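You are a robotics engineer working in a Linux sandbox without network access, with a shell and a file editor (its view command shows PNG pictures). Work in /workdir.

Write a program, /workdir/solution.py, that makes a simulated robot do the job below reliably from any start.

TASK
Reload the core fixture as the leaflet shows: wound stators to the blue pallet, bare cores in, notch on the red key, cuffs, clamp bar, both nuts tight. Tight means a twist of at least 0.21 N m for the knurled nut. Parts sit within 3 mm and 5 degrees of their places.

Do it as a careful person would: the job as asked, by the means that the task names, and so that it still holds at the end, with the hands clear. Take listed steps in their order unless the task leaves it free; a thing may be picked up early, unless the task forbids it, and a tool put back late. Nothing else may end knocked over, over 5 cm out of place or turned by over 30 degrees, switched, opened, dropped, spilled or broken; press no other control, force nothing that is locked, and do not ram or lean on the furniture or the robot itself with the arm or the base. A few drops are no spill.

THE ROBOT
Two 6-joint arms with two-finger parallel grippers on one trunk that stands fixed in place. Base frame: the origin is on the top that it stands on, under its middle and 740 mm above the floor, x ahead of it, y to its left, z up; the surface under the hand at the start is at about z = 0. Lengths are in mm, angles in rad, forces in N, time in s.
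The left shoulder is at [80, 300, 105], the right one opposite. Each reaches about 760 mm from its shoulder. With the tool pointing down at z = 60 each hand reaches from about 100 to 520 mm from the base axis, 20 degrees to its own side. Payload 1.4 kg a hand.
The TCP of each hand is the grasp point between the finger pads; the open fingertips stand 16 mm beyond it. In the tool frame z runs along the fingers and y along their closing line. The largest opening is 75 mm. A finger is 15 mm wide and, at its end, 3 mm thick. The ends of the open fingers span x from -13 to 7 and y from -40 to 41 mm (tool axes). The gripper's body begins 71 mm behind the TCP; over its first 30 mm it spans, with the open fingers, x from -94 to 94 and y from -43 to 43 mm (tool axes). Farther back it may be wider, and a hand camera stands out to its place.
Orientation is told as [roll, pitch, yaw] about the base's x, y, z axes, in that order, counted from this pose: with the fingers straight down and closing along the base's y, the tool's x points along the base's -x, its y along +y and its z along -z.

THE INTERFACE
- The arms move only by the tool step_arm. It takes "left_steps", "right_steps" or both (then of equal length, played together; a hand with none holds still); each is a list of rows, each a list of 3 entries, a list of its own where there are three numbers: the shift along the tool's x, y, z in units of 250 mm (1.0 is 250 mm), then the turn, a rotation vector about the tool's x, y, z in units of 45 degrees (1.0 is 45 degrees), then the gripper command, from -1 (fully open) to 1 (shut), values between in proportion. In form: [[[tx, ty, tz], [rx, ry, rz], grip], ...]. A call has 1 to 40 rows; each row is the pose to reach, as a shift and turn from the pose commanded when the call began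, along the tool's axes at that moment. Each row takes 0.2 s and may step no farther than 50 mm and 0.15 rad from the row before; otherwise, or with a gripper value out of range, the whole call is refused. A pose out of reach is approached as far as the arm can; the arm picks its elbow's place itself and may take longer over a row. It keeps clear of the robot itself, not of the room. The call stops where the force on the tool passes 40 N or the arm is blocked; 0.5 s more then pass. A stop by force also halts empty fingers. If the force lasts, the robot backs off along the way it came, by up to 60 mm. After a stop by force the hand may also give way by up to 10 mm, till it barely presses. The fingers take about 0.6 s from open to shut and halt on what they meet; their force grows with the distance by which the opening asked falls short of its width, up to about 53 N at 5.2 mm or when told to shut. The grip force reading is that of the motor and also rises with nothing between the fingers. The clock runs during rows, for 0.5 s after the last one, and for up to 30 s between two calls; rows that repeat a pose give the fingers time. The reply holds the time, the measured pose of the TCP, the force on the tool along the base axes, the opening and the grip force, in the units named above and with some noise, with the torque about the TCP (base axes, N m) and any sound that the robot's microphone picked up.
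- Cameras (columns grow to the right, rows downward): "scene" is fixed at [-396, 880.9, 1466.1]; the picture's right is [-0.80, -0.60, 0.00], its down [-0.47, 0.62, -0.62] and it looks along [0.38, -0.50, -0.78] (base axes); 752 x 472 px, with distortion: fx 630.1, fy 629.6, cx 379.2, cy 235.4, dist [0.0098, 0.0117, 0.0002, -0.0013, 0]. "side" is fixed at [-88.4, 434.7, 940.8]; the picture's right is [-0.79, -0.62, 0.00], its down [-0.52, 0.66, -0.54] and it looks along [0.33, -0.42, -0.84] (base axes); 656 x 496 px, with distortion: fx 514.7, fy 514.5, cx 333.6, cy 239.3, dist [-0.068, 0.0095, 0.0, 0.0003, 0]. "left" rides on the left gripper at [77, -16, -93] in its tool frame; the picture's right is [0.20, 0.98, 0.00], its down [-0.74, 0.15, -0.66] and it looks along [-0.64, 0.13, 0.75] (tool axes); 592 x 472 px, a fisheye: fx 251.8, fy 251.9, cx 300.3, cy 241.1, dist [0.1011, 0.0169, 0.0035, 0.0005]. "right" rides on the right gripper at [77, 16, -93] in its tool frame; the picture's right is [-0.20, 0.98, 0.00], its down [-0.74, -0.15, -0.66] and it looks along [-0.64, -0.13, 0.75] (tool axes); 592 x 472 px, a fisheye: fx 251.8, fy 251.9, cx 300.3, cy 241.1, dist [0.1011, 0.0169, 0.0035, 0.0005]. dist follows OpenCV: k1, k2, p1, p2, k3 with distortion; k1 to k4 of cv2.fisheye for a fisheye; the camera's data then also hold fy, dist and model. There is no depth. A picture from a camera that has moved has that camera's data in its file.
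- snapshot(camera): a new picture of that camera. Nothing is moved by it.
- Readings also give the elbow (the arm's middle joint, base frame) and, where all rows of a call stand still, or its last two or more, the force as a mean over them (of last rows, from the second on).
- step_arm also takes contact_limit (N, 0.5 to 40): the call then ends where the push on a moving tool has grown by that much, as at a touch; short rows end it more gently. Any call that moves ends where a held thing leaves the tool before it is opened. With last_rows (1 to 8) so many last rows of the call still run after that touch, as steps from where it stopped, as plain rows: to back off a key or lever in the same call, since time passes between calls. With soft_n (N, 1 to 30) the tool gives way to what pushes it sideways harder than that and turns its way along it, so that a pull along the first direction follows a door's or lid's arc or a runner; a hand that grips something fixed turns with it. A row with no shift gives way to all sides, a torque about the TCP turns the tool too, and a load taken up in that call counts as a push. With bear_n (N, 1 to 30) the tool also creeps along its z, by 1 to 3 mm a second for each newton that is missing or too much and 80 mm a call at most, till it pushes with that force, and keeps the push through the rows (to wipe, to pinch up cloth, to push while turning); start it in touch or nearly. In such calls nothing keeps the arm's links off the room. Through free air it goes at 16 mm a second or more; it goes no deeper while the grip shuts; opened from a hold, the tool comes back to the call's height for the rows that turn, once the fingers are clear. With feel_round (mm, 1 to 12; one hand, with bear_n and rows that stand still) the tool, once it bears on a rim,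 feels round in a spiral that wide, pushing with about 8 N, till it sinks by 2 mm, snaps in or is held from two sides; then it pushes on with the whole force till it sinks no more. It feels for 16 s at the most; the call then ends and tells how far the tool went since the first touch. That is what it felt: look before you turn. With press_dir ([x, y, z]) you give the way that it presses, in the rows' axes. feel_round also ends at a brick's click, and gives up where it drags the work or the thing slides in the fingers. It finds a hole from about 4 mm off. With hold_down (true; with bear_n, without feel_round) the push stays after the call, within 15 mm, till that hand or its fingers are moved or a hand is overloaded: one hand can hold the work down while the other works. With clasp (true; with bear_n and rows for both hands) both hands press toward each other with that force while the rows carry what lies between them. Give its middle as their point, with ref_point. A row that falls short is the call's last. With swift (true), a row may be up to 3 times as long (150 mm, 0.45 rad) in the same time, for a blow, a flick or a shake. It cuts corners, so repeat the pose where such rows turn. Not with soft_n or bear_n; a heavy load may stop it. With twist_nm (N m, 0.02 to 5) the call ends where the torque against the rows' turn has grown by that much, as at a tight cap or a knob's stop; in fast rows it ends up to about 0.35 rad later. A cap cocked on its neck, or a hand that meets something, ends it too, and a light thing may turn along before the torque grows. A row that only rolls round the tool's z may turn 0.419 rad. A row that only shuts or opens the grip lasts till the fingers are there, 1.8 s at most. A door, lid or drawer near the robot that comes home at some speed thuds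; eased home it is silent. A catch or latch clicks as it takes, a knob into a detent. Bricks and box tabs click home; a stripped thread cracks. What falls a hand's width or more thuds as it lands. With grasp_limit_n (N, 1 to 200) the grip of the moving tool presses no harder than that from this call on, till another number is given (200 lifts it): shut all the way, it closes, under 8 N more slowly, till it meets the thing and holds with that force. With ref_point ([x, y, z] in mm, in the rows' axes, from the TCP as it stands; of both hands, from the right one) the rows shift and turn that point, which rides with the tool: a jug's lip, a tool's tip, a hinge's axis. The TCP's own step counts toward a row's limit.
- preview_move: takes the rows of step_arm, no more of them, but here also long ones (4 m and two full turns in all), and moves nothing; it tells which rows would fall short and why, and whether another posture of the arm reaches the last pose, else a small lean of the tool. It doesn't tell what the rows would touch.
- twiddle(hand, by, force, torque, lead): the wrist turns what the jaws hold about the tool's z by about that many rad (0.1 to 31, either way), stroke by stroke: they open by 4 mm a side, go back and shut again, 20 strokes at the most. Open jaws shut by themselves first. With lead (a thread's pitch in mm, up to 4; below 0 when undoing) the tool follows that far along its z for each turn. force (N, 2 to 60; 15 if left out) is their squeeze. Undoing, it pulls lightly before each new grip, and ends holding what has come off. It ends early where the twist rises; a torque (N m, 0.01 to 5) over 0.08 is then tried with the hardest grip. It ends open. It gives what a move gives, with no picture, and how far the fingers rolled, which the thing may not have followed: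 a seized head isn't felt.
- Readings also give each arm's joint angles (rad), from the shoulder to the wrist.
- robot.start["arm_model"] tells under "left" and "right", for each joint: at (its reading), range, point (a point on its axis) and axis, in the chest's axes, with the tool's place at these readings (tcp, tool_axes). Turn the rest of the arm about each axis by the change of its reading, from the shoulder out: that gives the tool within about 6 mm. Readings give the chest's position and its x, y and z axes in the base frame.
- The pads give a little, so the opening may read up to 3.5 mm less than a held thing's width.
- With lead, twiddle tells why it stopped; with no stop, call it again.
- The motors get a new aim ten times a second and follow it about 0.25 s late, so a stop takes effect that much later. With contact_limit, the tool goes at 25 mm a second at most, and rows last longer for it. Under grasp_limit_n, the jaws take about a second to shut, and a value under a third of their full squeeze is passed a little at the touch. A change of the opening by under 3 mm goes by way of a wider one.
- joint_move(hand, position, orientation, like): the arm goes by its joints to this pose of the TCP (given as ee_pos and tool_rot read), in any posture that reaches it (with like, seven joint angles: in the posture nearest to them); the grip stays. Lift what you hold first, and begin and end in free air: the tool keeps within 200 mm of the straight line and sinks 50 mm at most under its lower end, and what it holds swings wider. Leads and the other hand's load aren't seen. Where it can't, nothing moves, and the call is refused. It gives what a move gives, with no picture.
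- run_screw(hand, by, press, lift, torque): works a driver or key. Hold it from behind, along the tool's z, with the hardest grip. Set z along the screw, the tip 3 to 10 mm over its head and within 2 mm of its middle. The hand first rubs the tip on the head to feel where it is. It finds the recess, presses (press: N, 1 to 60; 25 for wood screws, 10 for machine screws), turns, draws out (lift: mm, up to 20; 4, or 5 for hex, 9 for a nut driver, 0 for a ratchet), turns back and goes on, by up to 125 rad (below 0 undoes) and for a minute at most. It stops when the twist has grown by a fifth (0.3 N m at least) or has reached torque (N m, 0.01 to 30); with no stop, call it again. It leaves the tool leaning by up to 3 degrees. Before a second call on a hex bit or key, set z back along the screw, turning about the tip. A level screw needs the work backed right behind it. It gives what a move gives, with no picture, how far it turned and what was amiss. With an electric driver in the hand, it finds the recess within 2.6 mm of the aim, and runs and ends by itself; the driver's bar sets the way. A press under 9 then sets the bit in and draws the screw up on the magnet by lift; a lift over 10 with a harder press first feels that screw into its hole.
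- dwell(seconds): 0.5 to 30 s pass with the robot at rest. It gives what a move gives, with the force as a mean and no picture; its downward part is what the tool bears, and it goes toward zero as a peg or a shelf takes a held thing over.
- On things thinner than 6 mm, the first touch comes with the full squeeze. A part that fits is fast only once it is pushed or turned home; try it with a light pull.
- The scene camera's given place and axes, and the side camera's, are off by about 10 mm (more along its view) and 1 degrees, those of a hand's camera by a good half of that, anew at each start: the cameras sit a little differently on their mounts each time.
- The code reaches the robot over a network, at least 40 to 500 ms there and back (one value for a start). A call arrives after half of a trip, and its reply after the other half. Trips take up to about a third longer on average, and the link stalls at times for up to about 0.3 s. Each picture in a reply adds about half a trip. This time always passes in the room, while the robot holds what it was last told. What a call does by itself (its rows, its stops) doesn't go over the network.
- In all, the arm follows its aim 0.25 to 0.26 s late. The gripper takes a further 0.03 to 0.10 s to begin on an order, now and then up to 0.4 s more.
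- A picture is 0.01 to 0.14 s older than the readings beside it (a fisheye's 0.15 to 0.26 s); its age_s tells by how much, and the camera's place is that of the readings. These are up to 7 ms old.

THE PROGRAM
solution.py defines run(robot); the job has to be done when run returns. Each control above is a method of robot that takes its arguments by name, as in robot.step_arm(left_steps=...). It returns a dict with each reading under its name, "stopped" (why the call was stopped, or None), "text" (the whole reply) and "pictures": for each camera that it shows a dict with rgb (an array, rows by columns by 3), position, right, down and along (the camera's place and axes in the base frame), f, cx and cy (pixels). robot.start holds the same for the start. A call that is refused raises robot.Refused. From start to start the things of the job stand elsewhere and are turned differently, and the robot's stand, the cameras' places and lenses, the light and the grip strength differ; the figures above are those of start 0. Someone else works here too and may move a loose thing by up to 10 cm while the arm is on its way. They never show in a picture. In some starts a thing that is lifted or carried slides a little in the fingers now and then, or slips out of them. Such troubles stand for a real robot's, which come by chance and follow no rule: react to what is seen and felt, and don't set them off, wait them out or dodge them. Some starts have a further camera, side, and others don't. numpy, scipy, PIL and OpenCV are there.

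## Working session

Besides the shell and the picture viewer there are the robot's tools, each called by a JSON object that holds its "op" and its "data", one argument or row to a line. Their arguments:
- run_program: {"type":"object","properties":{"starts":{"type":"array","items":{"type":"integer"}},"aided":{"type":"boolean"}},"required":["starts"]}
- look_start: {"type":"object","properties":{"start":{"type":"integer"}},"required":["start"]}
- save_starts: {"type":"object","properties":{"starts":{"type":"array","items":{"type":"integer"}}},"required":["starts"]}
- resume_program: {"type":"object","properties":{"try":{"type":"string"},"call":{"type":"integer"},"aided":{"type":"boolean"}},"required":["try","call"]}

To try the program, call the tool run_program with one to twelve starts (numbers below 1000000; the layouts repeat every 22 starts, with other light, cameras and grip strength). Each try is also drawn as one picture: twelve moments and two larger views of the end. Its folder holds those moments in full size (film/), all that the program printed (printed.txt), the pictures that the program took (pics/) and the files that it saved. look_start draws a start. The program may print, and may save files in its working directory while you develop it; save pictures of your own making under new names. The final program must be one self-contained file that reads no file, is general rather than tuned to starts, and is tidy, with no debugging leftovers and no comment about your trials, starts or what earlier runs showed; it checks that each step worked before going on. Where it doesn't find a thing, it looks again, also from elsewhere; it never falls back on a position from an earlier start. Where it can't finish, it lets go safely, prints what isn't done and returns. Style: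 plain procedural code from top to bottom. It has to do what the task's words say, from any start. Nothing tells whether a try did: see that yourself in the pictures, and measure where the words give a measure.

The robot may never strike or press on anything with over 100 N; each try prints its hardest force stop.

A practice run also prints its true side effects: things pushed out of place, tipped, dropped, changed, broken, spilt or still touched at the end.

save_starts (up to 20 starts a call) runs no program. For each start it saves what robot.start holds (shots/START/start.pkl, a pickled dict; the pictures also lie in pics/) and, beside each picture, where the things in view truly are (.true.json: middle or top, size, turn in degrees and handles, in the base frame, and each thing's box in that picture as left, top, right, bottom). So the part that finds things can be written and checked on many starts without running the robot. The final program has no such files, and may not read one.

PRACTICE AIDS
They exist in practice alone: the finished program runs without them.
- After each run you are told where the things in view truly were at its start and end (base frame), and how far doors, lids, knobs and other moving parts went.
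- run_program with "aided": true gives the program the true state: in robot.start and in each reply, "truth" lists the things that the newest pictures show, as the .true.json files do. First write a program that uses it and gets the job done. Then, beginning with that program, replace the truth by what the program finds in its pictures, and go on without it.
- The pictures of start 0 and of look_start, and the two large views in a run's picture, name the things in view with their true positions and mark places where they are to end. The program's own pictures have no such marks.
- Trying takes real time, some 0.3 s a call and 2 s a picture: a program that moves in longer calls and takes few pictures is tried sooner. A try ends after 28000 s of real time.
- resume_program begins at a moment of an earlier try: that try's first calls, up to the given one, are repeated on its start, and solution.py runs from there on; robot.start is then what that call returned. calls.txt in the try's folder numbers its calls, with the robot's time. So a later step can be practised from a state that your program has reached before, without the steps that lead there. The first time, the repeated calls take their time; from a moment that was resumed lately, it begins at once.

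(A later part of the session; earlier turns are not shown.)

```bash
cd /workdir; cat src/c_vision.py src/d_calib.py
```

```text
# ---------------------------------------------------------------- pictures

def nominal_mount(hand):
    along = unit(np.array([-0.6427, 0.1333 * SIDE[hand], 0.7544]))
    right = np.array([0.2032 * SIDE[hand], 0.9791, 0.0])
    right = unit(right - along * (along @ right))
    return np.array([77.4, -16 * SIDE[hand], -94.0]), np.stack([right, cross(along, right), along], 1)


def project(view, local):
    """Fisheye pixels of points given in the camera's frame."""
    x, y, z = np.moveaxis(local.astype(np.float32), -1, 0)
    fx, fy, cx, cy, k1, k2, k3, k4 = view["lens"]
    radius = np.sqrt(x * x + y * y) + 1e-6
    angle = np.arctan2(radius, z)
    square = angle * angle
    scale = angle * (1 + square * (k1 + square * (k2 + square * (k3 + square * k4)))) / radius
    return np.stack([x * scale * fx + cx, y * scale * fy + cy], -1)


def pixels(view, points):
    return project(view, (points - view["pose"][0]) @ view["pose"][1])


def sample(image, where):
    flat = where.reshape(-1, 2).astype(np.float32)
    grid = np.vstack([flat, np.zeros((512 - len(flat) % 512, 2), np.float32)]).reshape(-1, 512, 2)
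    values = cv2.remap(image, grid, None, cv2.INTER_LINEAR).reshape((-1,) + image.shape[2:])
    return values[:len(flat)].reshape(where.shape[:-1] + image.shape[2:]).astype(np.float32)


def make_view(picture):
    """Edge maps of a picture. An edge is a vector of its strength at twice the angle of its normal."""
    rgb = np.array(picture["rgb"])
    rows, cols = np.ogrid[:rgb.shape[0], :rgb.shape[1]]
    lit = (np.hypot(cols - picture["cx"], rows - picture["cy"]) < 298).astype(np.uint8)
    lit[:2] = lit[-2:] = lit[:, :2] = lit[:, -2:] = 0
    smooth = cv2.GaussianBlur(rgb.astype(np.float32), (0, 0), 0.7)
    gain = 150 / (cv2.GaussianBlur(smooth.mean(2), (0, 0), 2)[..., None] + 0.3 * smooth.mean() + 15)
    gx, gy = (gain * cv2.Sobel(smooth, cv2.CV_32F, *order, scale=1 / 8) for order in ((1, 0), (0, 1)))
    size = np.sqrt((gx * gx + gy * gy).mean(2))[..., None] + 1e-3
    edge = np.dstack([(gx * gx - gy * gy).mean(2), 2 * (gx * gy).mean(2)]) / size
    return dict(rgb=rgb, lit=lit, clear=lit, edge=(edge * 64).astype(np.int16),
                flow=(cv2.GaussianBlur(edge / (size + 4), (0, 0), 2.0) * 1000).astype(np.int16),
                lens=[float(v) for v in (picture["f"], picture["fy"], picture["cx"], picture["cy"], *picture["dist"])])


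def ramp(value, low, high):
    return np.clip((value - low) / (high - low), 0, 1)


def chroma(rgb):
    """Log ratios of red to green and of green to blue."""
    level = np.log(cv2.GaussianBlur(rgb.astype(np.float32), (0, 0), 0.8) + 8)
    return level[..., :2] - level[..., 1:]


def add_colours(view, bench):
    """Maps of how much each pixel looks like each material, judged against the bench's colour."""
    red, yellow = np.moveaxis(chroma(view["rgb"]) - bench, -1, 0)
    level = cv2.blur(view["rgb"].max(2), (3, 3)).astype(np.float32)
    light, glare = level / np.percentile(level[view["clear"] > 0], 60), ramp(level, 240, 252)
    maps = dict(
        blue=ramp(-yellow, 0.12, 0.25),
        copper=ramp(red, 0.1, 0.24) * ramp(yellow - 0.15 * red, -0.03, 0.03) * ramp(1.4 * red - yellow, -0.05, 0.1),
        brass=np.maximum(ramp(yellow, 0.24, 0.4) * ramp(0.65 * yellow - red, 0, 0.08) * ramp(red, -0.08, 0), 0.45 * glare),
        cream=np.maximum(ramp(yellow - 0.5 * abs(red - 0.05), 0.05, 0.11) * ramp(-yellow, -0.36, -0.27)
                         * ramp(yellow - red, 0, 0.04) * ramp(light, 0.5, 0.8), 0.6 * glare),
        red=ramp(red - 2 * np.maximum(yellow, 0), 0.05, 0.45))
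    view.update({name: (255 * values).astype(np.uint8) for name, values in maps.items()})


def finger_points(points, sign, width):
    return points * [1, sign, 1] + [0, sign * width / 2, 0]


def mask_gripper(view, mount):
    """Marks the pixels that the gripper itself covers as not clear."""
    hulls = [finger_points(part, sign, view["width"]) for part in FINGER_PARTS for sign in (1, -1)]
    hulls.append(np.array([(x, y, z) for x, z in ((-94, -58), (8, -68), (8, -150)) for y in (-43, 43)], float))
    covered = np.zeros_like(view["lit"])
    for hull in hulls:
        dense = (hull[:, None, None] + (hull[None, :, None] - hull[:, None, None]) * np.linspace(0, 1, 5)[:, None])
        outline = project(view, carry(invert(mount), dense.reshape(-1, 3)))
        cv2.fillConvexPoly(covered, cv2.convexHull(outline.astype(np.int32)), 1)
    view["clear"] = view["lit"] & (1 - cv2.dilate(covered, np.ones((7, 7), np.uint8)))


def placed_edges(pose, edges):
    return carry(pose, edges[:, :3]), edges[:, 3:] @ np.swapaxes(pose[1], -1, -2)


def placed_solids(pose, solids):
    """Solids as rows of their middle, their sizes and their axes."""
    solids = np.array(solids, float)
    return np.hstack([carry(pose, solids[:, :3]), solids[:, 3:], np.tile(pose[1].ravel(), (len(solids), 1))])


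def hidden(points, eye, solids, skin=0.5):
    """Which points lie behind one of the solids, seen from the eye."""
    boxes, tubes = solids[solids[:, 6] == 0], solids[solids[:, 6] > 0]
    start, ray = (np.einsum("pbi,bij->pbj", vectors - boxes[:, :3], boxes[:, 8:].reshape(-1, 3, 3))
                  for vectors in (points[:, None], eye[None, None]))
    low, high = np.sort([(sign * (boxes[:, 3:6] - skin) - start) / (ray - start + 1e-7) for sign in (1, -1)], 0)
    boxed = (np.maximum(low.max(-1), 0) < np.minimum(high.min(-1), 1)).any(1)
    half, outer, inner, axis = tubes[:, 5] - skin, tubes[:, 6] - skin, tubes[:, 7], tubes[:, 10::3]
    start, ray = points[:, None] - tubes[:, :3], (eye - points)[:, None]
    start_z, ray_z = (start * axis).sum(-1), (ray * axis).sum(-1) + 1e-7
    low, high = np.clip(np.sort([(-half - start_z) / ray_z, (half - start_z) / ray_z], 0), 0, 1)
    a = (ray * ray).sum(-1) - ray_z**2 + 1e-9
    b = (start * ray).sum(-1) - start_z * ray_z
    c = (start * start).sum(-1) - start_z**2
    least, first, last = (c + t * (2 * b + a * t) for t in (np.clip(-b / a, low, high), low, high))
    walled = (np.maximum(first, last) > (inner + skin)**2) | (inner == 0)
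    return boxed | ((high > low) & (least < outer**2) & walled).any(1)


def across(tangent):
    """What to multiply an edge vector with to get its strength along this tangent."""
    x, y = tangent[..., 0], tangent[..., 1]
    return np.stack([y * y - x * x, -2 * x * y], -1) / (x * x + y * y + 1e-12)[..., None]


def match_edges(view, points, tangents, centre, reach):
    """Looks for the edges within some pixels of where they should be.

    Gives the normal equations for a shift and a turn about the centre, and how many points are
    in sight and how many of them lie on an edge.
    """
    spots = pixels(view, points)
    seen = sample(view["clear"], spots) > 0
    if seen.sum() < 4:
        return np.zeros((6, 6)), np.zeros(6), 0, 0.0
    points, tangents, spots = points[seen], tangents[seen], spots[seen]
    slope = (pixels(view, points[:, None] + 0.25 * np.eye(3)) - spots[:, None]) * 4
    along = (slope * tangents[..., None]).sum(1)
    normal = unit(along[:, ::-1] * [1, -1])
    steps = np.arange(-int(5 * reach) - 1, int(5 * reach) + 2) * 0.5
    edge = sample(view["edge"], spots[:, None] + steps[:, None] * normal[:, None]) / 64
    strength = np.maximum(2 * (edge * across(along)[:, None]).sum(-1) - norm(edge), 0)
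    before, at, after = strength[:, :-2], strength[:, 1:-1], strength[:, 2:]
    merit = (at >= before) * (at > after) * at / (at + 5) * np.exp(-0.5 * (steps[1:-1] / reach)**2)
    best = np.arange(len(points)), merit.argmax(1)
    before, at, after = before[best], at[best], after[best]
    offset = steps[1:-1][best[1]] + 0.25 * (before - after) / np.minimum(before - 2 * at + after, -1e-6)
    trust = (merit[best] > 0) * at**2 / (at**2 + 9)
    offset = np.where(trust > 0, offset, 0)
    weight = trust / (1 + (2 * offset / reach)**2) / reach**2
    gain = (slope * normal[:, None]).sum(-1)
    rows = np.hstack([gain, cross(points - centre, gain)])
    return (rows.T * weight) @ rows, (rows.T * weight) @ offset, len(points), (trust * np.exp(-offset**2 / 2)).sum()


def edge_merit(view, poses, probes):
    """For many poses: how well each probe lies along an edge of the picture."""
    points, tangents = placed_edges([part.astype(np.float32) for part in compose(invert(view["pose"]), poses)],
                                    probes.astype(np.float32))
    spots = project(view, points)
    merit = (sample(view["flow"], spots) * across(project(view, points + tangents) - spots)).sum(-1) / 1000
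    return merit * sample(view["clear"], spots)


def evolve(merit, poses, spread, rounds, size=400):
    """The best pose found by varying the better ones less and less. The spread is a 6 x 6 factor."""
    random = np.random.default_rng(0)
    scores = np.concatenate([merit((poses[0][k:k + 2000], poses[1][k:k + 2000]))
                             for k in range(0, len(poses[0]), 2000)])
    for k in range(rounds):
        best = np.argsort(-scores)[:max(4, int(size / 8 * 0.7**k))]
        parents = np.resize(best, size)
        young = nudge((poses[0][parents], poses[1][parents]), random.normal(size=(size, 6)) @ spread.T * 0.75**k)
        poses = [np.concatenate([old[best], new]) for old, new in zip(poses, young)]
        scores = np.concatenate([scores[best], merit(young)])
    return (poses[0][scores.argmax()], poses[1][scores.argmax()]), scores.max()


# ---------------------------------------------------------------- calibration

# One Gaussian belief holds six numbers each for an arm's joint offsets, their play, their passing errors,
# the camera's place on the gripper and the place of the arm's foot, and then where the two stands are.
ARM_INDEX = {"right": 0, "left": 30}
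OFFSET, PLAY, PASSING, MOUNT, FOOT = range(0, 30, 6)
STAND_INDEX = {"fixture": 60, "pallet": 63}
PASSING_ERROR = 0.002
FLEX = np.array([0, 2, 1, 10, 10, 0]) * 1e-6
GRIPPER_MIDDLE, GRIPPER_WEIGHT = np.array([-30.0, 0.0, -110.0]), 10.0
belief = {}


def foot_point(hand):
    return np.array([60, 300 * SIDE[hand], 0])


def reset_belief():
    arm_mean = np.r_[np.zeros(6), [-0.0012] * 6, np.zeros(16), -0.018, 0]
    arm_spread = np.r_[[0.035] * 6, [0.0012] * 6, [PASSING_ERROR] * 6, [0.7] * 3, [0.0025] * 3, 2, 3, 2, 0.004, 0.004, 0]
    shared = np.vstack([np.vstack([np.zeros((FOOT, 6)), lever(foot_point(hand))]) for hand in HANDS] + [np.zeros((6, 6))])
    belief["mean"] = np.r_[arm_mean, arm_mean, 245, -40, 0, 280, -330, 0]
    belief["cov"] = (np.diag(np.r_[arm_spread, arm_spread, 25, 130, 0.07, 100, 200, 0.3]**2 + 1e-10)
                     + shared * np.array([0, 0, 3, 0.006, 0.009, 0])**2 @ shared.T)
    belief["joints"] = {hand: np.zeros(6) for hand in HANDS}
    belief["stands"] = ["fixture"]


def arm_numbers(hand, first):
    return belief["mean"][ARM_INDEX[hand] + first:][:6]


def stand_pose(name):
    x, y, yaw = belief["mean"][STAND_INDEX[name]:][:3]
    return np.array([x, y, 0.0]), turn(2, yaw)


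def mount_pose(hand):
    return nudge(nominal_mount(hand), arm_numbers(hand, MOUNT))


def readings_pose(hand):
    """The frame in which an arm's readings are given."""
    return compose(nudge((foot_point(hand), np.eye(3)), arm_numbers(hand, FOOT)), (-foot_point(hand), np.eye(3)))


def forward(hand, q):
    """The tool's pose at one or many sets of true joint angles, and a point and the axis of each joint."""
    frame, (tool, points, axes) = readings_pose(hand), chain(hand, q)
    return compose(frame, tool), carry(frame, points), axes @ frame[1].T


def inverse(hand, pose):
    return chain_angles(hand, compose(invert(readings_pose(hand)), pose))


def jacobian(hand, q, point):
    """How a point of the tool frame shifts, and the tool turns, as each joint turns."""
    tool, points, axes = forward(hand, q)
    return np.vstack([cross(axes, tool[0] + tool[1] @ point - points).T, axes.T])


def joint_error(hand, q, way, load):
    """True less read joint angles, given the way in which each joint moved last and the weight in the hand."""
    weight = GRIPPER_WEIGHT + load
    flex = FLEX * weight * jacobian(hand, q, GRIPPER_MIDDLE * GRIPPER_WEIGHT / weight)[2]
    return arm_numbers(hand, OFFSET) + arm_numbers(hand, PLAY) * way + arm_numbers(hand, PASSING) - flex


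def corrected(hand, joints, way, load):
    return joints + joint_error(hand, joints + arm_numbers(hand, OFFSET), way, load)


def aim_view(view):
    """Sets the view's tool and camera poses from its joint readings."""
    hand = view["hand"]
    view["tool"], view["points"], view["axes"] = forward(hand, corrected(hand, view["joints"], view["way"], view["load"]))
    view["pose"] = compose(view["tool"], mount_pose(hand))


def stand_basis(view, name, centre):
    """How a stand seems to shift at the centre, and to turn, for a change of each number of the belief."""
    joints = np.vstack([cross(view["axes"], centre - view["points"]).T, view["axes"].T])
    mount = lever(centre - view["pose"][0]) @ np.kron(np.eye(2), view["tool"][1])
    foot = lever(centre - foot_point(view["hand"]))
    basis = np.zeros((6, len(belief["mean"])))
    basis[:, ARM_INDEX[view["hand"]]:][:, :30] = -np.hstack([joints, joints * view["way"], joints, mount, foot])
    basis[:, STAND_INDEX[name]:][:, :3] = lever(centre - stand_pose(name)[0])[:, [0, 1, 5]]
    return basis


def fit_mount(hand, views):
    """Finds the camera's place on the gripper from the outline of the open fingers."""
    view = dict(views[0], pose=nominal_mount(hand))
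    for key in ("edge", "flow"):
        view[key] = np.mean([v[key] for v in views], 0, dtype=np.float32)
    chains = [finger_points(np.array(chain), sign, view["width"])
              for sign, finger in zip((-SIDE[hand], SIDE[hand]), FINGER_EDGES) for chain in finger]
    edges = np.vstack([path(chain, 2.0) for chain in chains])
    shifts = np.random.default_rng(0).normal(size=(4000, 3)) * 5
    (shift, _), _ = evolve(lambda poses: edge_merit(view, poses, edges[::2]).sum(1) - (poses[0]**2).sum(1) / 100,
                           (shifts, np.tile(np.eye(3), (len(shifts), 1, 1))), np.diag([1.5] * 3 + [0] * 3), 5)
    step, prior = np.r_[-shift, 0, 0, 0], np.diag(1 / np.array([6] * 3 + [0.008] * 3)**2)
    for reach in (3, 2, 2, 1.5, 1, 1, 1):
        view["pose"] = nudge(nominal_mount(hand), step)
        info, pull, seen, hits = match_edges(view, edges[:, :3], edges[:, 3:], view["pose"][0], reach)
        step -= np.linalg.solve(info + prior, pull + prior @ step)
    arm_numbers(hand, MOUNT)[:] = step
    return hits / max(seen, 1)


def shown_edges(view, name, solids):
    """The points and tangents of a stand's edges that a view should show."""
    cover = np.vstack([solids] + [placed_solids(stand_pose(other), SHAPES[other]["solids"]) for other in belief["stands"]])
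    edges = np.hstack(placed_edges(stand_pose(name), SHAPES[name]["edges"]))
    edges = edges[sample(view["clear"], pixels(view, edges[:, :3])) > 0]
    return edges[~hidden(edges[:, :3], view["pose"][0], cover)]


def search_stands(view, probes, count):
    """The middle of some edge points and its pose in the camera's frame, searched as far as the belief leaves it open."""
    centre = probes[:, :3].mean(0)
    basis, probes = stand_basis(view, "fixture", centre), probes - np.r_[centre, 0, 0, 0]
    factor = np.linalg.cholesky(1.5 * basis @ belief["cov"] @ basis.T + np.diag([3, 3, 3, 0.008, 0.008, 0.008])**2)
    poses = nudge((centre, np.eye(3)), np.random.default_rng(0).normal(size=(count, 6)) @ factor.T)
    spread = np.minimum(0.5 * norm(factor), [3, 3, 5, 0.03, 0.03, 0.02])
    pose, _ = evolve(lambda poses: edge_merit(view, poses, probes).sum(1), poses, np.diag(spread), 7, min(400, count // 8))
    return centre, compose(invert(view["pose"]), pose)


def fit_belief(view, solids, found=None):
    """The belief that fits the stands' edges best, starting at a found pose or else at the present belief."""
    start, prior = belief["mean"], np.linalg.inv(belief["cov"])
    fixture = stand_pose("fixture")
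    for reach in (0, 0, 0) * bool(found) + (3, 2, 1.5, 1, 1):
        info, pull, seen, hits = prior.copy(), prior @ (start - belief["mean"]), 0, 0
        for name in belief["stands"] if reach else ["fixture"]:
            if reach:
                edges, centre = shown_edges(view, name, solids), stand_pose(name)[0]
                weight, push, count, good = match_edges(view, edges[:, :3], edges[:, 3:], centre, reach)
                seen, hits = seen + count, hits + good
            else:
                centre, rot = compose(compose(stand_pose(name), invert(fixture)), (found[0], np.eye(3)))
                weight = np.diag([10, 10, 3, 1e4, 1e5, 1e5])
                push = weight @ difference(compose(view["pose"], found[1]), (centre, rot))
            basis = stand_basis(view, name, centre)
            info, pull = info + TRUST * basis.T @ weight @ basis, pull + TRUST * basis.T @ push
        belief["mean"] = belief["mean"] + np.linalg.solve(info, pull)
        aim_view(view)
    mean, belief["mean"] = belief["mean"], start
    aim_view(view)
    return dict(mean=mean, info=info, seen=seen, hits=hits, surprise=(mean - start) @ prior @ (mean - start))
TRUST = 0.3


def localise(view, solids=np.zeros((0, 17)), wide=0, keep=True):
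    """Corrects the belief by the fixture and the pallet in a view. Gives how many edge points fit."""
    hand, fade = view["hand"], np.ones(len(belief["mean"]))
    fade[ARM_INDEX[hand] + PASSING:][:6] = 0.9 * np.exp(-norm(view["joints"] - belief["joints"][hand]))
    belief["joints"][hand] = view["joints"]
    belief["mean"] = belief["mean"] * fade
    belief["cov"] = belief["cov"] * np.outer(fade, fade) + np.diag(1 - fade**2) * PASSING_ERROR**2
    aim_view(view)
    if wide:
        probes = np.hstack(placed_edges(stand_pose("fixture"), SHAPES["fixture"]["probes"]))
        fit = fit_belief(view, solids, search_stands(view, probes, wide))
    else:
        fit = fit_belief(view, solids)
        probes = np.vstack([shown_edges(view, name, solids) for name in belief["stands"]])
        if len(probes) > 80 and fit["hits"] < 0.7 * fit["seen"]:
            other = fit_belief(view, solids, search_stands(view, probes[::1 + len(probes) // 170], 1600))
            fit = max(fit, other, key=lambda option: option["hits"] - option["surprise"])
    view["fit"] = (fit["seen"], fit["hits"], fit["surprise"])
    good = fit["hits"] > max(25, 0.4 * fit["seen"]) + fit["surprise"]
    if good and keep:
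        belief.update(mean=fit["mean"], cov=np.linalg.inv(fit["info"]))
        aim_view(view)
    return fit["hits"] * good


def calibrate(views):
    """Calibrates both arms from the survey's views, the one that shows the fixture best first."""
    reset_belief()
    for hand in HANDS:
        own = [view for view in views if view["hand"] == hand]
        if fit_mount(hand, [view for view in own if view["width"] > 70]) < 0.6:
            return False
        for view in own:
            mask_gripper(view, mount_pose(hand))
            aim_view(view)
    for hand in HANDS:
        facing = [view for view in views if view["hand"] == hand and abs(view["tool"][0][1]) < 190]
        hits = [localise(view, wide=12000, keep=False) for view in facing]
        if max(hits) < 200 or not localise(facing[np.argmax(hits)], wide=12000):
            return False
        for k in np.argsort(hits)[-2::-1]:
            localise(facing[k], wide=3200)
    return True
```

```bash
cd /workdir/w; cat wrap.py devsol.py build.py nutx.py ed.py
```

```text
"""dev wrapper: logs calls, views and states of sol.py"""
import pickle, time, traceback, copy, numpy as np, cv2
np.set_printoptions(precision=1,suppress=True,linewidth=200)
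cv2.setNumThreads(1)
class Log:
    def __init__(s,robot,sol,n0=0):
        s.robot,s.sol,s.n=robot,sol,n0; s.start=robot.start; s.Refused=robot.Refused; s.f=open('log.pk','wb'); s.t=open('trace.txt','w'); s.t0=time.time(); s.depth=0; s.cap=n0+520; s.truth=s.last=None
    def put(s,*a): pickle.dump(a,s.f); s.f.flush()
    def say(s,*a): print('[%d]'%s.n,*a,file=s.t,flush=True)
    def __getattr__(s,name):
        def call(**k):
            if s.n>=s.cap: raise RuntimeError('call cap')
            try: r=getattr(s.robot,name)(**k)
            except s.Refused as e: s.say('REFUSED',name,e); s.put('refused',s.n,name,k,str(e)); raise
            s.n+=1; d={a:b for a,b in r.items() if a not in('pictures','truth')}
            if name=='snapshot': d['pictures']={c:dict(p,rgb=np.array(p['rgb'])) for c,p in r['pictures'].items()}
            s.last=s.last if name=='snapshot' else r; s.truth=r.get('truth'); d['truth']=s.truth and [t for t in s.truth if any(w in str(t.get('name')) for w in ('core','stator','cuff','knurled','clamp','pallet'))]
            s.put('call',s.n,name,k,d)
            if r.get('stopped'): s.say('STOPPED',name,r['stopped'])
            extra=[l for l in r['text'].split('\n') if l and not l.startswith(('left','right','clock','chest')) and name!='snapshot']
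            if extra: s.say(name,' | '.join(extra)[:400])
            return r
        return call
def instrument(L):
    S=L.sol
    def state(room=False): return dict(belief=S.belief,arms=S.arms,world={k:v for k,v in S.world.items() if room or k!='room'})
    def hook(name,after=None,before=None):
        f=getattr(S,name)
        def g(*a,**k):
            b=before(*a,**k) if before else None
            r=f(*a,**k)
            if after: after(r,b,*a,**k)
            return r
        setattr(S,name,g)
    def P(p): return '%s t%.0f y%.0f'%(p[0],np.degrees(S.tilt_of(p)),np.degrees(S.heading_of(p)))
    def rel(hand):
        a=S.arms[hand]; g=L.plan; now=S.compose(S.tool_pose(hand),a['hold']); goal=g['goal']
        if g['seat']: goal=(S.seat_pose(g['seat'])[0],goal[1])
        return '%s r%s'%(now[0]-goal[0],np.degrees(S.to_vector(now[1]@goal[1].T)).round().astype(int))
    def a_cmd(r,b,robot,hand,aims,*a,**k):
        arm=S.arms[hand]; L.put('cmd',L.n,hand,b,aims,arm['joints'],arm['way'],arm['part'] and arm['part']['kind'],r is not None)
        L.reply=r
    hook('command',a_cmd,lambda robot,hand,*a,**k:(S.arms[hand]['aim'],S.arms[hand]['joints']))
    def a_look(v,b,robot,hand): L.view=v; L.put('look',L.n,hand,{k:v[k] for k in('hand','joints','way','width','load','pose','tool','fit')},state())
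    hook('look',a_look)
    def a_map(r,b,views):
        L.put('map',L.n,[{k:v[k] for k in('hand','joints','way','width','load')} for v in views],state(True))
        L.say('map',r,'%.0fs'%(time.time()-L.t0),'; '.join('%s%s%.2f'%(p['kind'],p['pose'][0].round(),p['score']) for p in S.world.get('parts',[])))
    hook('map_bench',a_map)
    hook('choose_move',None,lambda kind:L.put('state',L.n,kind,state()))
    def a_plan(r,b,part,*a,**k): L.plan=r; L.say('plan',part['kind'],P(part['pose']),r.get('hand'),'c%.0f'%r['cost'],'seat',r.get('seat'),'th%.1f'%np.arccos(-r['hold'][1][2,2].clip(-1,1)) if 'hold' in r else '','' if r.get('seat',1) else P(r['goal']))
    hook('plan_part',a_plan)
    def a_find(r,b,part,view,*a,**k):
        L.put('fit',L.n,part['kind'],part['pose'],part['score'],False); L.say(' find',r,'s%.2f'%part['score'],'d',part['pose'][0]-b[0],'r',np.degrees(S.to_vector(part['pose'][1]@b[1].T)),'t%.0f'%np.degrees(S.tilt_of(part['pose'])),'loc%s'%np.round(view['fit']))
    hook('find_again',a_find,lambda part,*a,**k:part['pose'])
    def a_hold(r,b,robot,hand,*a,**k):
        arm=S.arms[hand]; h=arm['hold']; n=L.plan['hold']; L.put('fit',L.n,arm['part']['kind'],h,arm['part']['score'],True)
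        L.say(' hold','s%.2f'%arm['part']['score'],'d',h[0]-n[0],'r',np.degrees(S.to_vector(h[1]@n[1].T)),'loc%s'%np.round(L.view['fit']),'now',rel(hand))
    hook('measure_hold',a_hold)
    def b_open(robot,hand,o):
        if o==0:
            g=L.plan; now=S.compose(S.invert(S.tool_pose(hand)),g['part']['pose']); L.say(' shut at',now[0]-g['hold'][0])
    hook('set_opening',lambda r,b,robot,hand,o:L.say(' width %.1f'%r) if o==0 else 0,b_open)
    hook('pick',lambda r,b,*a:0 if r else L.say('PICK FAILED'))
    def a_wob(r,b,robot,hand,*a): L.say('  wobble',bool(r),rel(hand),'F',L.reply and np.array(L.reply[hand+'_contact_force']),'w%.1f'%S.arms[hand]['width'])
    hook('wobble',a_wob)
    def a_seat(r,b,part,*a): c=part['check']; L.say('SEATED' if r else 'NOT SEATED',part['kind'],'tight %.2f free %.2f'%c[:2],c[2][:3],np.degrees(c[2][3:]),'tw%.1f'%np.degrees(c[3]))
    hook('is_seated',a_seat)
    def a_disc(r,b,kind,views):
        if len(views)==1:
            new=S.parts_of(kind)[b:]; L.say(' discover',kind,['%s s%.2f'%(P(p['pose']),p['score']) for p in new])
            for p in new: L.put('fit',L.n,kind,p['pose'],p['score'],False)
    hook('discover',a_disc,lambda kind,views:len(S.parts_of(kind)))
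    hook('lead_marks',lambda r,*a:L.say(' leads %.2f'%r))
    for name in ('search_near','search_bench','make_room','set_down','spare_goal'): hook(name,None,lambda *a,name=name:L.say(name.upper()))
    hook('bring',lambda r,*a:r or L.say('BRING FAILED'))
    hook('tighten',lambda r,b,robot,hand:L.say(' tighten',r,rel(hand)))
def records(run):
    f=open(f'/workdir/runs/{run}/log.pk','rb')
    while True:
        try: yield pickle.load(f)
        except EOFError: return
def restore(S,run,n):
    room=None
    for r in records(run):
        if r[0]=='map': room=r[3]['world']['room']
        if r[0] in('state','look') and r[1]==n: st=r[-1]
    S.prepare_shapes(); S.belief.update(st['belief']); S.arms.update(st['arms']); S.world.update(st['world'])
    if room is not None: S.world['room']=room
def guarded(robot,sol,work,n0=0):
    L=Log(robot,sol,n0); instrument(L)
    try: work(L)
    except Exception: L.say(traceback.format_exc()); print('EXC',traceback.format_exc()[-300:])
    L.put('state',L.n,'end',dict(belief=sol.belief,arms=sol.arms,world={k:v for k,v in sol.world.items() if k!='room'})); L.say('end %.0fs real %.0fs cpu'%(time.time()-L.t0,time.process_time()))
import os, sys, shutil
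os.environ['OPENBLAS_NUM_THREADS']='1'
sys.path.insert(0,'/workdir/w')
import sol, wrap
def run(robot):
    shutil.copy('/workdir/w/sol.py','sol_used.txt')
    wrap.guarded(robot,sol,sol.run)
import glob,sys
src=''.join(open(f).read() for f in sorted(glob.glob('/workdir/src/[a-z]_*.py')))
open('/workdir/w/sol.py','w').write(src.rstrip()+'\n')
import sol, wrap, pickle, numpy as np
from sol import *
def load(f):
    b,a,w=pickle.load(open('/workdir/w/'+f,'rb')); prepare_shapes(); belief.update(b); arms.update(a); world.update(w)
def stroke_for(hand, seat, hold):
    poses = (np.tile(seat_pose(seat)[0], (36, 1)), turn(2, YAWS))
    free = tool_costs(hand, compose(poses, invert(hold)), 44, all_solids()) < 5
    lengths = np.cumprod(free[(np.arange(36)[:, None] - np.arange(36)) % 36], 1).sum(1)
    return YAWS[lengths.argmax()] - np.arange(0, YAWS[lengths.max() - 1], 0.13)
def tn(L):
    T=L.truth or []; bar=[t for t in T if t['name']=='clamp bar']; o=[]
    for t in T:
        if t['name']=='knurled nut' and t['centre'][2]>40 and bar:
            d=turn(2,-np.radians(bar[0]['yaw']))@(np.array(t['centre'])-bar[0]['centre']); o.append('T[%.1f %.1f %s] y%d t%d'%(d[0],d[1],t['centre'][2],t['yaw'],t['tilt']))
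    return ' '.join(o)
def report(L,tag,hand,seat,hold):
    r=L.last; arm=arms[hand]; now=compose(tool_pose(hand),hold)
    L.say(tag,now[0]-seat_pose(seat)[0],'tilt%.0f yaw%.0f'%(np.degrees(tilt_of(now)),np.degrees(heading_of(now))),'F',np.array(r[hand+'_contact_force']),'T',r[hand+'_wrist_torque'],'w%.1f g%.0f'%(arm['width'],r[hand+'_grasp_force']),'lag',((arm['aim']-arm['joints'])*1000).round().astype(int),tn(L))
def work(L,limit=(25,200),twist=0.4):
    note_readings(L.start)
    for k in range(2):
        part,seat=choose_move('nut'); plan=approach(L,part,seat); assert plan and pick(L,plan); hand=plan['hand']; arm=arms[hand]; nominal=plan['hold']
        def P(h,yaws): return seat_pose(seat)[0]+np.multiply.outer(h+0*yaws,UP),turn(2,yaws)
        yaws=stroke_for(hand,seat,arm['hold']); L.say('stroke',yaws[[0,-1]])
        assert bring(L,hand,P(0,yaws[0]),32); report(L,'hover',hand,seat,arm['hold'])
        if arm['part']['score']<.45: arm['hold']=nominal
        wobble(L,hand,P(0,yaws[0]),0); report(L,'wobbled',hand,seat,arm['hold']); L.snapshot(camera=hand); L.say('   ',tn(L))
        ok=follow(L,hand,list(joints_for(hand,P(3,yaws),arm['hold'])),twist_nm=twist,grasp_limit_n=limit[k]); report(L,'first %s'%bool(ok),hand,seat,arm['hold'])
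        follow(L,hand,[joints_for(hand,P(14,yaws[-1]),arm['hold'])],3); report(L,'pull',hand,seat,arm['hold'])
        follow(L,hand,[joints_for(hand,P(6,yaws[-1]),arm['hold'])],3); report(L,'back',hand,seat,arm['hold'])
        h=6.3; yaws=stroke_for(hand,seat,nominal); stops=0; arm['part']=None
        for s in range(16):
            set_opening(L,hand,44); at=heading_of(compose(tool_pose(hand),nominal)); back=yaws[:1+np.cos(yaws-at).argmax()][::-1]
            follow(L,hand,list(joints_for(hand,P(h,back),nominal))); report(L,' open',hand,seat,nominal)
            if s%3==0 or stops: L.snapshot(camera=hand); L.say('   ',tn(L))
            set_opening(L,hand,0); a0=heading_of(compose(tool_pose(hand),nominal))
            if s<2: report(L,' shut',hand,seat,nominal)
            ok=follow(L,hand,list(joints_for(hand,P(np.maximum(h+(yaws-yaws[0])*1.25/6.28,0),yaws),nominal)),twist_nm=twist); by=(a0-heading_of(compose(tool_pose(hand),nominal))+.5)%(2*np.pi)-.5
            report(L,'turn %d %s by %.2f'%(s,bool(ok),by),hand,seat,nominal); h=max(0,h-by*1.25/6.28); stops+=not ok
            if stops==2: break
        if arm['adrift']:
            for extra in (0.02,0.04,0.06,0.08,0.12,0.2):
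                aim=arm['joints'].copy(); aim[5]+=-SIDE[hand]*extra; command(L,hand,[aim,aim,aim]); report(L,' extra %.2f'%extra,hand,seat,nominal)
            command(L,hand,[arm['joints']])
        arm['part']=part; let_go(L,hand,P(0,yaws[0])); v=look(L,hand); L.say('   ',tn(L)); is_seated=sol.is_seated(part,seat,v); part['seat']=seat
def sub(p,a,b,n=1):
    p='/workdir/src/'+p if '/' not in p else p
    s=open(p).read(); assert s.count(a)>=1,(p,a); open(p,'w').write(s.replace(a,b) if n==0 else s.replace(a,b,n))
def between(p,a,b,new):
    p='/workdir/src/'+p if '/' not in p else p
    s=open(p).read(); i=s.index(a); j=s.index(b,i) if b else len(s); open(p,'w').write(s[:i]+new+s[j:])
```

```bash
cd /workdir; ls runs | tail -12; cut -c1-230 runs/016*/trace.txt | head -130
```

```text
012_start0
012_start21
013_start0
013_start1
013_start22
014_start0
015_start100
015_start101
015_start110
015_start131
015_start134
016_start110
[229] plan nut [ 506.1 -356.2    8.5] t0 y35 right c5 seat ('nut', 1) th0.0 
[231]  find True s0.76 d [-1.8  0.6  0.9] r [ 0. -0. -0.] t0 loc[175. 128.   2.]
[231] plan nut [ 504.3 -355.6    9.4] t0 y35 right c-0 seat ('nut', 1) th0.0 
[233]  shut at [-1.3 -1.1 -2.5]
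[234]  width 26.7
[235] stroke [ 2.4 -1.7]
[237]  hold s0.35 d [-2.8 -0.1 -0.7] r [-0.   0.5  0. ] loc[144.  95.   1.] now [-5.2 -0.  31.3] r[   0    0 -130]
[237] hover [-5.2 -0.  31.3] tilt0 yaw140 F [0.7 0.5 0.8] T [-0.01, -0.02, 0.02] w26.7 g53 lag [  6  11  14 -16   1   1] T[-83.0 -3.0 116.0] y-127 t1
[240]   wobble True [ 1.4 -0.2  4.4] r[   0    0 -131] F [-0.9  0.1 -0.9] w26.7
[240] wobbled [ 1.4 -0.2  4.4] tilt0 yaw140 F [-0.9  0.1 -0.9] T [0.04, -0.03, -0.02] w26.7 g53 lag [-1 -3  0 -7  7 -7] T[-83.0 0.0 90.0] y-128 t0
[241]     T[-83.0 0.0 90.0] y-128 t0
[242] first True [-1.3  0.9  3.7] tilt0 yaw-98 F [1.5 1.5 1.1] T [0.1, -0.14, 0.04] w26.9 g27 lag [  4 -17  14 -10   6  23] T[-83.0 0.0 89.0] y-6 t0
[243] pull [-0.9 -0.7  4.2] tilt1 yaw-98 F [ -2.7  -2.7 -13.1] T [0.15, 0.02, 0.04] w26.9 g27 lag [  0 -25 -43  36   5  13] T[-83.0 0.0 89.0] y-7 t0
[244] back [-0.5  0.6  4.2] tilt0 yaw-98 F [ 0.9  1.3 -3.1] T [0.01, 0.02, 0.07] w26.9 g27 lag [ -6 -24  -5  -5 -12   7] T[-83.0 0.0 89.0] y-7 t0
[246]  open [-2.8  1.1  3.8] tilt1 yaw140 F [0.5 3.7 1.1] T [-0.07, 0.05, -0.04] w43.5 g0 lag [-10 -24  15 -11  -5 -19] T[-83.0 0.0 89.0] y-6 t0
[247]     T[-83.0 0.0 89.0] y-6 t0
[248]  shut [-3.1 -0.3  2.2] tilt1 yaw140 F [ 0.   2.9 -1.1] T [-0.06, -0.01, -0.04] w26.9 g25 lag [ -7 -23   9 -10  -3 -12] T[-83.0 0.0 89.0] y-6 t0
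[249] turn 0 True by 4.15 [ 0.6 -2.4  1.8] tilt1 yaw-98 F [3.4 1.8 1.2] T [0.1, -0.16, 0.11] w26.8 g25 lag [  4 -20   7  -7   1  22] T[-83.0 0.0 89.0] y114 t0
[251]  open [-3.4  0.9  3.3] tilt1 yaw140 F [1.  4.2 1.4] T [-0.03, 0.0, -0.05] w43.9 g0 lag [-11 -25  19 -16  -4 -23] T[-83.0 0.0 89.0] y114 t0
[252]  shut [-2.1 -0.2  3. ] tilt1 yaw140 F [0.4 3.  2. ] T [0.0, -0.04, 0.0] w26.9 g25 lag [ -5 -21  13 -13  -3  -6] T[-83.0 0.0 89.0] y114 t0
[253] turn 1 True by 4.15 [ 0.2 -1.6  2.5] tilt1 yaw-98 F [2.1 4.2 1.6] T [-0.08, -0.02, 0.06] w26.8 g25 lag [  3 -22  15 -12   2  24] T[-83.0 0.0 88.0] y-126 t0
[255]  open [-3.9 -0.2  3. ] tilt1 yaw140 F [1.2 4.4 1. ] T [-0.03, -0.02, -0.04] w43.6 g0 lag [-11 -20  14 -16  -4 -23] T[-83.0 0.0 88.0] y-126 t0
[257] turn 2 True by 4.15 [ 0.8 -2.5  2.3] tilt1 yaw-98 F [2.8 1.5 0.9] T [0.1, -0.1, 0.05] w26.8 g25 lag [  5 -15   9  -9   0  26] T[-83.0 0.0 87.0] y-5 t0
[259]  open [-3.1  0.3  2. ] tilt1 yaw140 F [1.3 4.1 1.2] T [-0.05, 0.03, -0.03] w43.9 g0 lag [-10 -22  15 -15  -6 -18] T[-83.0 0.0 87.0] y-5 t0
[260]     T[-83.0 0.0 87.0] y-5 t0
[262] turn 3 True by 4.15 [ 0.4 -1.7  1.1] tilt1 yaw-98 F [2.8 2.7 1.3] T [0.1, -0.16, 0.12] w27.2 g25 lag [  4 -22  15 -13   3  25] T[-83.0 0.0 86.0] y116 t0
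[264]  open [-2.7  0.7  0.8] tilt1 yaw140 F [0.5 4.7 1.8] T [-0.03, 0.0, -0.06] w44.1 g0 lag [ -9 -25  19 -16  -5 -19] T[-83.0 0.0 86.0] y116 t0
[266] turn 4 True by 4.15 [ 0.1 -1.4  0. ] tilt1 yaw-97 F [2.4 2.4 1.3] T [0.15, -0.18, 0.05] w27.1 g26 lag [  4 -24  17 -14   6  27] T[-83.0 0.0 85.0] y-123 t0
[268]  open [-2.1  0.1  1.2] tilt0 yaw140 F [0.6 4.8 0.9] T [-0.04, 0.04, -0.02] w44.0 g0 lag [ -8 -22  19 -17  -4 -20] T[-83.0 0.0 85.0] y-123 t0
[270] turn 5 True by 4.15 [ 0.3 -1.4 -0.1] tilt0 yaw-98 F [2.7 2.5 1.1] T [0.04, -0.12, 0.08] w26.9 g25 lag [  6 -22  16 -13   8  27] T[-83.0 0.0 84.0] y-2 t0
[272]  open [-2.  -0.8 -0.8] tilt1 yaw140 F [0.4 4.2 1.6] T [-0.04, -0.01, -0.08] w44.1 g0 lag [ -8 -21  12 -13  -5 -19] T[-83.0 0.0 84.0] y-3 t0
[273]     T[-83.0 0.0 84.0] y-3 t0
[275] turn 6 True by 4.15 [-0.  -1.1 -1.8] tilt0 yaw-98 F [2.7 2.9 0.8] T [0.12, -0.22, 0.08] w27.1 g25 lag [  4 -18   8  -5   0  22] T[-83.0 0.0 84.0] y119 t0
[277]  open [-2.7  0.4 -1.3] tilt1 yaw140 F [1.8 3.9 1. ] T [-0.03, -0.01, -0.01] w43.8 g0 lag [ -9 -23  17 -15  -6 -21] T[-83.0 0.0 84.0] y119 t0
[279] turn 7 True by 4.13 [-0.  -0.8 -2.3] tilt1 yaw-97 F [2.7 1.5 1.8] T [0.07, -0.07, 0.34] w26.2 g23 lag [  0 -17   9  -1  -1  39] T[-83.0 0.0 83.0] y-99 t0
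[281]  open [-3.   0.7 -2.2] tilt1 yaw140 F [0.6 4.1 0.8] T [-0.08, 0.02, -0.07] w43.8 g0 lag [-10 -24  16 -14  -6 -20] T[-83.0 0.0 83.0] y-100 t0
[283] STOPPED step_arm stopped in row 20 (right hand): the held thing left the tool; the commanded pose is now the measured one
[283] step_arm stopped in row 20 (right hand): the held thing left the tool; the commanded pose is now the measured one
[283] turn 8 False by 2.04 [10.5 18.1 -0.4] tilt5 yaw23 F [ 0.2  1.4 -0.2] T [0.0, -0.02, -0.02] w0.0 g41 lag [0 0 0 0 0 0] T[-83.0 0.0 83.0] y-106 t0
[285]  open [-1.1 -2.7 -2.5] tilt1 yaw143 F [0.5 4.5 1.1] T [0.01, 0.06, -0.08] w44.1 g0 lag [ -4 -18   7 -23   2  48] T[-83.0 0.0 83.0] y-106 t0
[286]     T[-83.0 0.0 83.0] y-106 t0
[288] STOPPED step_arm stopped in row 15 (right hand): the held thing left the tool; the commanded pose is now the measured one
[288] step_arm stopped in row 15 (right hand): the held thing left the tool; the commanded pose is now the measured one
[288] turn 9 False by 1.53 [-1.9 21.1 -1.5] tilt4 yaw56 F [1.9 3.1 0.9] T [0.07, 0.0, -0.02] w0.0 g16 lag [0 0 0 0 0 0] T[-83.0 0.0 83.0] y-106 t0
[289]  extra 0.02 [-0.8 21.4 -2.6] tilt4 yaw59 F [2.  3.1 1.5] T [-0.02, 0.0, 0.04] w0.0 g41 lag [-2 -1 -3  3 -1 60] T[-83.0 0.0 83.0] y-106 t0
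[290]  extra 0.04 [-0.8 21.5 -2.8] tilt4 yaw59 F [1.1 1.7 0.4] T [0.0, 0.04, -0.05] w0.0 g41 lag [ 0 -1  0  0  1 43] T[-83.0 0.0 83.0] y-106 t0
[291]  extra 0.06 [-1.  21.6 -3.1] tilt4 yaw59 F [1.9 2.6 1.2] T [-0.07, 0.05, 0.01] w0.0 g40 lag [-1  0 -1  1  0 59] T[-83.0 0.0 83.0] y-106 t0
[292]  extra 0.08 [-1.6 21.5 -3.2] tilt4 yaw59 F [0.9 2.3 0.7] T [-0.03, 0.05, 0.04] w0.0 g41 lag [ 0  0 -1  1  0 71] T[-83.0 0.0 83.0] y-106 t0
[293]  extra 0.12 [-3.7 21.3 -3.4] tilt4 yaw55 F [1.9 1.  1.4] T [0.0, 0.03, 0.07] w0.0 g41 lag [ 0  0  0  1 -2 66] T[-83.0 0.0 83.0] y-106 t0
[294]  extra 0.20 [-9.7 20.4 -3.6] tilt4 yaw48 F [2.  1.8 0.5] T [0.05, 0.01, 0.01] w0.0 g41 lag [ 0  1 -2 -1 -1 65] T[-83.0 0.0 83.0] y-106 t0
[298]     T[-83.0 0.0 83.0] y-106 t0
[298]  find True s0.40 d [ 0.   0.5 -1.2] r [ 0.8 -0.5  0. ] t1 loc[123. 105.   0.]
[298] SEATED nut tight 0.40 free 0.40 [ 0.   0.5 -1.2] [ 0.8 -0.5  0. ] tw-0.0
[298] plan nut [ 183.3 -289.6   10.2] t0 y-44 right c7 seat ('nut', 0) th0.0 
[301]  find True s0.77 d [-2.1 -0.  -1. ] r [0. 0. 0.] t0 loc[133.  83.   0.]
[301] plan nut [ 181.2 -289.6    9.2] t0 y-44 right c2 seat ('nut', 0) th0.0 
[304]  shut at [-0.7  0.8  0.3]
[305]  width 27.0
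[306] stroke [ 0.  -4.2]
[308]  hold s0.34 d [-3.4 -0.2  4. ] r [ 0.1  0.7 -0. ] loc[214. 138.   1.] now [-5.7  0.7 26.1] r[ 0  0 69]
[308] hover [-5.7  0.7 26.1] tilt1 yaw-0 F [-0.3 -1.2  1.9] T [-0.04, 0.04, -0.06] w27.0 g21 lag [  6   8  13 -18  -2  -9] T[85.0 -2.0 112.0] y-150 t1 T[-83.0 0.0 83.0] y-106 t0
[311]   wobble True [ 0.4 -0.8  7.1] r[ 0 -1 69] F [-1.3 -0.9  2.2] w26.7
[311] wobbled [ 0.4 -0.8  7.1] tilt1 yaw0 F [-1.3 -0.9  2.2] T [0.02, 0.01, -0.05] w26.7 g25 lag [-1 17  4 -7  0 -5] T[85.0 -0.0 90.0] y-154 t0 T[-83.0 0.0 83.0] y-106 t0
[312]     T[85.0 -0.0 90.0] y-154 t0 T[-83.0 0.0 83.0] y-106 t0
[313] first True [-0.7  1.   6.1] tilt1 yaw123 F [0.8 0.6 3. ] T [0.01, -0.24, 0.08] w26.5 g52 lag [ 1 -7 16  7 12 24] T[85.0 -0.0 89.0] y-32 t0 T[-83.0 0.0 83.0] y-106 t0
[314] pull [-1.  -0.1  6.8] tilt1 yaw122 F [-3.  -1.2 -8. ] T [0.21, -0.32, 0.06] w26.5 g52 lag [  2   3 -36  28  14  17] T[85.0 -0.0 89.0] y-33 t0 T[-83.0 0.0 83.0] y-106 t0
[315] back [-0.8  0.3  6.5] tilt0 yaw122 F [3.7 0.4 2.5] T [-0.08, 0.33, 0.11] w26.5 g52 lag [  4 -15  13 -12  15  16] T[85.0 -0.0 89.0] y-33 t0 T[-83.0 0.0 83.0] y-106 t0
[317]  open [-2.1  0.3  6.9] tilt0 yaw-0 F [1.5 2.3 1.6] T [0.04, -0.05, -0.04] w44.4 g0 lag [ -8 -13  15   5  -6 -21] T[85.0 -0.0 89.0] y-33 t0 T[-83.0 0.0 83.0] y-106 t0
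[318]     T[85.0 -0.0 89.0] y-33 t0 T[-83.0 0.0 83.0] y-106 t0
[319]  shut [-2.   0.3  6.7] tilt0 yaw0 F [1.5 3.5 1.3] T [-0.06, -0.11, -0.04] w26.4 g53 lag [ -6 -11  13   6  -5  -7] T[85.0 -0.0 89.0] y-33 t0 T[-83.0 0.0 83.0] y-106 t0
[320] turn 0 True by 4.15 [-0.1 -1.6  5.6] tilt0 yaw123 F [1.1 1.9 1.2] T [-0.05, -0.28, 0.06] w26.4 g53 lag [  5 -12  13  11   5  29] T[85.0 -0.0 89.0] y89 t0 T[-83.0 0.0 83.0] y-106 t0
[322]  open [-2.   0.1  4.9] tilt0 yaw-0 F [-0.2  2.8  0.9] T [0.0, -0.07, -0.04] w44.3 g0 lag [ -8 -14  12   8  -7 -17] T[85.0 -0.0 89.0] y88 t0 T[-83.0 0.0 83.0] y-106 t0
[323]  shut [-2.   0.   4.9] tilt0 yaw0 F [1.4 3.1 2.1] T [-0.03, -0.05, -0.04] w26.3 g53 lag [ -5 -14  11   7  -5  -8] T[85.0 -0.0 89.0] y88 t0 T[-83.0 0.0 83.0] y-106 t0
[324] turn 1 True by 4.15 [-0.5 -1.2  4. ] tilt0 yaw122 F [2.  1.  1.7] T [-0.04, -0.16, 0.05] w26.4 g53 lag [  4 -12   9  13   7  22] T[85.0 -0.0 88.0] y-151 t0 T[-83.0 0.0 83.0] y-106 t0
[326]  open [-2.2  0.8  4.4] tilt0 yaw-0 F [0.8 2.3 0.8] T [0.01, -0.04, -0.05] w44.0 g0 lag [-13 -15  13   8  -9 -24] T[85.0 -0.0 88.0] y-151 t0 T[-83.0 0.0 83.0] y-106 t0
[328] turn 2 True by 4.15 [-0.3 -1.7  3.3] tilt0 yaw123 F [2.1 1.3 1.1] T [-0.03, -0.36, 0.1] w26.7 g52 lag [  8 -11   8  15   9  33] T[85.0 -0.0 87.0] y-30 t0 T[-83.0 0.0 83.0] y-106 t0
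[330]  open [-2.   1.3  4.1] tilt0 yaw-0 F [0.3 4.  0.8] T [0.03, -0.02, -0.01] w44.2 g0 lag [-11 -10  11  11  -6 -21] T[85.0 -0.0 87.0] y-30 t0 T[-83.0 0.0 83.0] y-106 t0
[331]     T[85.0 -0.0 87.0] y-30 t0 T[-83.0 0.0 83.0] y-106 t0
[333] turn 3 True by 4.15 [-0.5 -2.1  3.2] tilt0 yaw123 F [1.1 1.2 1.2] T [0.05, -0.4, 0.05] w26.4 g53 lag [  6 -12  13   9   6  31] T[85.0 -0.0 86.0] y91 t0 T[-83.0 0.0 83.0] y-106 t0
[335]  open [-1.5  1.4  4.4] tilt0 yaw-0 F [0.1 3.2 2. ] T [0.0, -0.02, -0.06] w44.4 g0 lag [-10 -18  22   3  -6 -21] T[85.0 -0.0 86.0] y91 t0 T[-83.0 0.0 83.0] y-106 t0
[337] STOPPED step_arm stopped in row 34 (right hand): the torque grew by the amount asked; the commanded pose is now the measured one
[337] step_arm stopped in row 34 (right hand): the torque grew by the amount asked; the commanded pose is now the measured one
[337] turn 4 False by 3.89 [ 0.6 -1.6  3.8] tilt1 yaw137 F [-0.3  0.5  0.5] T [-0.09, 0.34, -0.06] w26.4 g53 lag [0 0 0 0 0 0] T[85.0 -0.0 85.0] y-133 t0 T[-83.0 0.0 83.0] y-106 t0
[339]  open [-2.5 -0.1  1.4] tilt1 yaw2 F [0.1 3.9 1.1] T [0.02, -0.03, -0.04] w44.1 g0 lag [ -4 -12   9   2  -5  29] T[85.0 -0.0 85.0] y-132 t0 T[-83.0 0.0 83.0] y-106 t0
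[340]     T[85.0 -0.0 85.0] y-132 t0 T[-83.0 0.0 83.0] y-106 t0
[342] turn 5 True by 4.15 [-0.6 -2.   0.7] tilt0 yaw125 F [ 1.3  1.  -0.3] T [0.06, -0.42, 0.05] w26.6 g53 lag [  8 -23  18  11   6  77] T[85.0 -0.0 85.0] y-9 t0 T[-83.0 0.0 83.0] y-106 t0
[344]  open [-2.8 -0.9  1.5] tilt0 yaw2 F [0.2 2.9 1.1] T [0.0, 0.0, -0.02] w44.1 g0 lag [-1 -4  7  1 -4 30] T[85.0 -0.0 85.0] y-9 t0 T[-83.0 0.0 83.0] y-106 t0
[345]     T[85.0 -0.0 85.0] y-9 t0 T[-83.0 0.0 83.0] y-106 t0
[347] turn 6 True by 4.16 [-0.3 -1.9  0.8] tilt0 yaw125 F [2.1 0.3 0.5] T [0.04, -0.22, 0.08] w26.6 g53 lag [  5 -19  18  10   3  64] T[85.0 -0.0 84.0] y114 t0 T[-83.0 0.0 83.0] y-106 t0
[349]  open [-2.7  0.5 -0.4] tilt1 yaw2 F [0.4 3.5 1.5] T [0.01, -0.01, -0.08] w44.3 g0 lag [ -4 -12   9   3  -3  26] T[85.0 -0.0 84.0] y114 t0 T[-83.0 0.0 83.0] y-106 t0
[350]     T[85.0 -0.0 84.0] y114 t0 T[-83.0 0.0 83.0] y-106 t0
[352] turn 7 True by 4.14 [-0.1 -2.2 -1.2] tilt1 yaw126 F [ 4.3  1.6 -0.1] T [-0.03, -0.02, 0.31] w26.3 g52 lag [  7 -25  18  14   2  86] T[85.0 -0.0 83.0] y-120 t0 T[-83.0 0.0 83.0] y-106 t0
[354]  open [-2.6 -0.2 -0.1] tilt1 yaw2 F [1.1 3.  0.3] T [0.0, -0.02, -0.04] w44.1 g0 lag [ -3 -12  13  -2  -4  25] T[85.0 -0.0 83.0] y-120 t0 T[-83.0 0.0 83.0] y-106 t0
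[355]     T[85.0 -0.0 83.0] y-120 t0 T[-83.0 0.0 83.0] y-106 t0
[357] STOPPED step_arm stopped in row 10 (right hand): the torque grew by the amount asked; the commanded pose is now the measured one
[357] step_arm stopped in row 10 (right hand): the torque grew by the amount asked; the commanded pose is now the measured one
[357] turn 8 False by 0.96 [-0.5  1.8 -0.5] tilt1 yaw-52 F [ 0.   0.9 -0.2] T [0.01, -0.23, -0.17] w26.3 g53 lag [0 0 0 0 0 0] T[85.0 -0.0 83.0] y-174 t0 T[-83.0 0.0 83.0] y-106 t0
[358]  extra 0.02 [-0.5  1.6 -0.5] tilt1 yaw-52 F [-0.9  0.4 -0.7] T [0.03, -0.38, 0.01] w26.3 g53 lag [ 1  1 -1  0  0 21] T[85.0 -0.0 83.0] y-174 t0 T[-83.0 0.0 83.0] y-106 t0
[359]  extra 0.04 [-0.5  1.5 -0.5] tilt1 yaw-53 F [-1.   0.3  0.6] T [0.06, -0.3, 0.16] w26.3 g53 lag [ 0  0  0  0  0 38] T[85.0 -0.0 83.0] y-174 t0 T[-83.0 0.0 83.0] y-106 t0
[360]  extra 0.06 [-0.6  1.6 -0.4] tilt1 yaw-53 F [ 0.3 -0.1  0.9] T [0.05, -0.09, 0.25] w26.3 g54 lag [ 0  0  1  0  0 58] T[85.0 -0.0 83.0] y-174 t0 T[-83.0 0.0 83.0] y-106 t0
[361]  extra 0.08 [-0.8  1.8 -0.4] tilt1 yaw-53 F [1.4 0.  0.2] T [0.08, 0.13, 0.39] w26.3 g53 lag [-1  0  0  0  0 77] T[85.0 -0.0 83.0] y-174 t0 T[-83.0 0.0 83.0] y-106 t0
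[362]  extra 0.12 [-1.4  2.1 -0.6] tilt1 yaw-53 F [2.6 0.  0.6] T [0.11, 0.2, 0.64] w26.3 g53 lag [ -3   1  -2   2  -1 111] T[85.0 -0.0 83.0] y-175 t0 T[-83.0 0.0 83.0] y-106 t0
[363]  extra 0.20 [-1.7  2.8 -0.9] tilt0 yaw-57 F [ 3.8 -0.4 -0.2] T [0.02, 0.33, 0.7] w26.9 g53 lag [  0  -1   0  12  -6 123] T[85.0 -0.0 83.0] y-175 t0 T[-83.0 0.0 83.0] y-106 t0
[367]     T[85.0 -0.0 83.0] y-175 t0 T[-83.0 0.0 83.0] y-106 t0
[367]  find True s0.58 d [-0.2 -0.2  0. ] r [ 0.4 -1.6 -0. ] t2 loc[219. 178.   0.]
[367] SEATED nut tight 0.58 free 0.58 [-0.2 -0.2  0. ] [ 0.4 -1.6 -0. ] tw-0.0
[367] end 728s real 14s cpu
```

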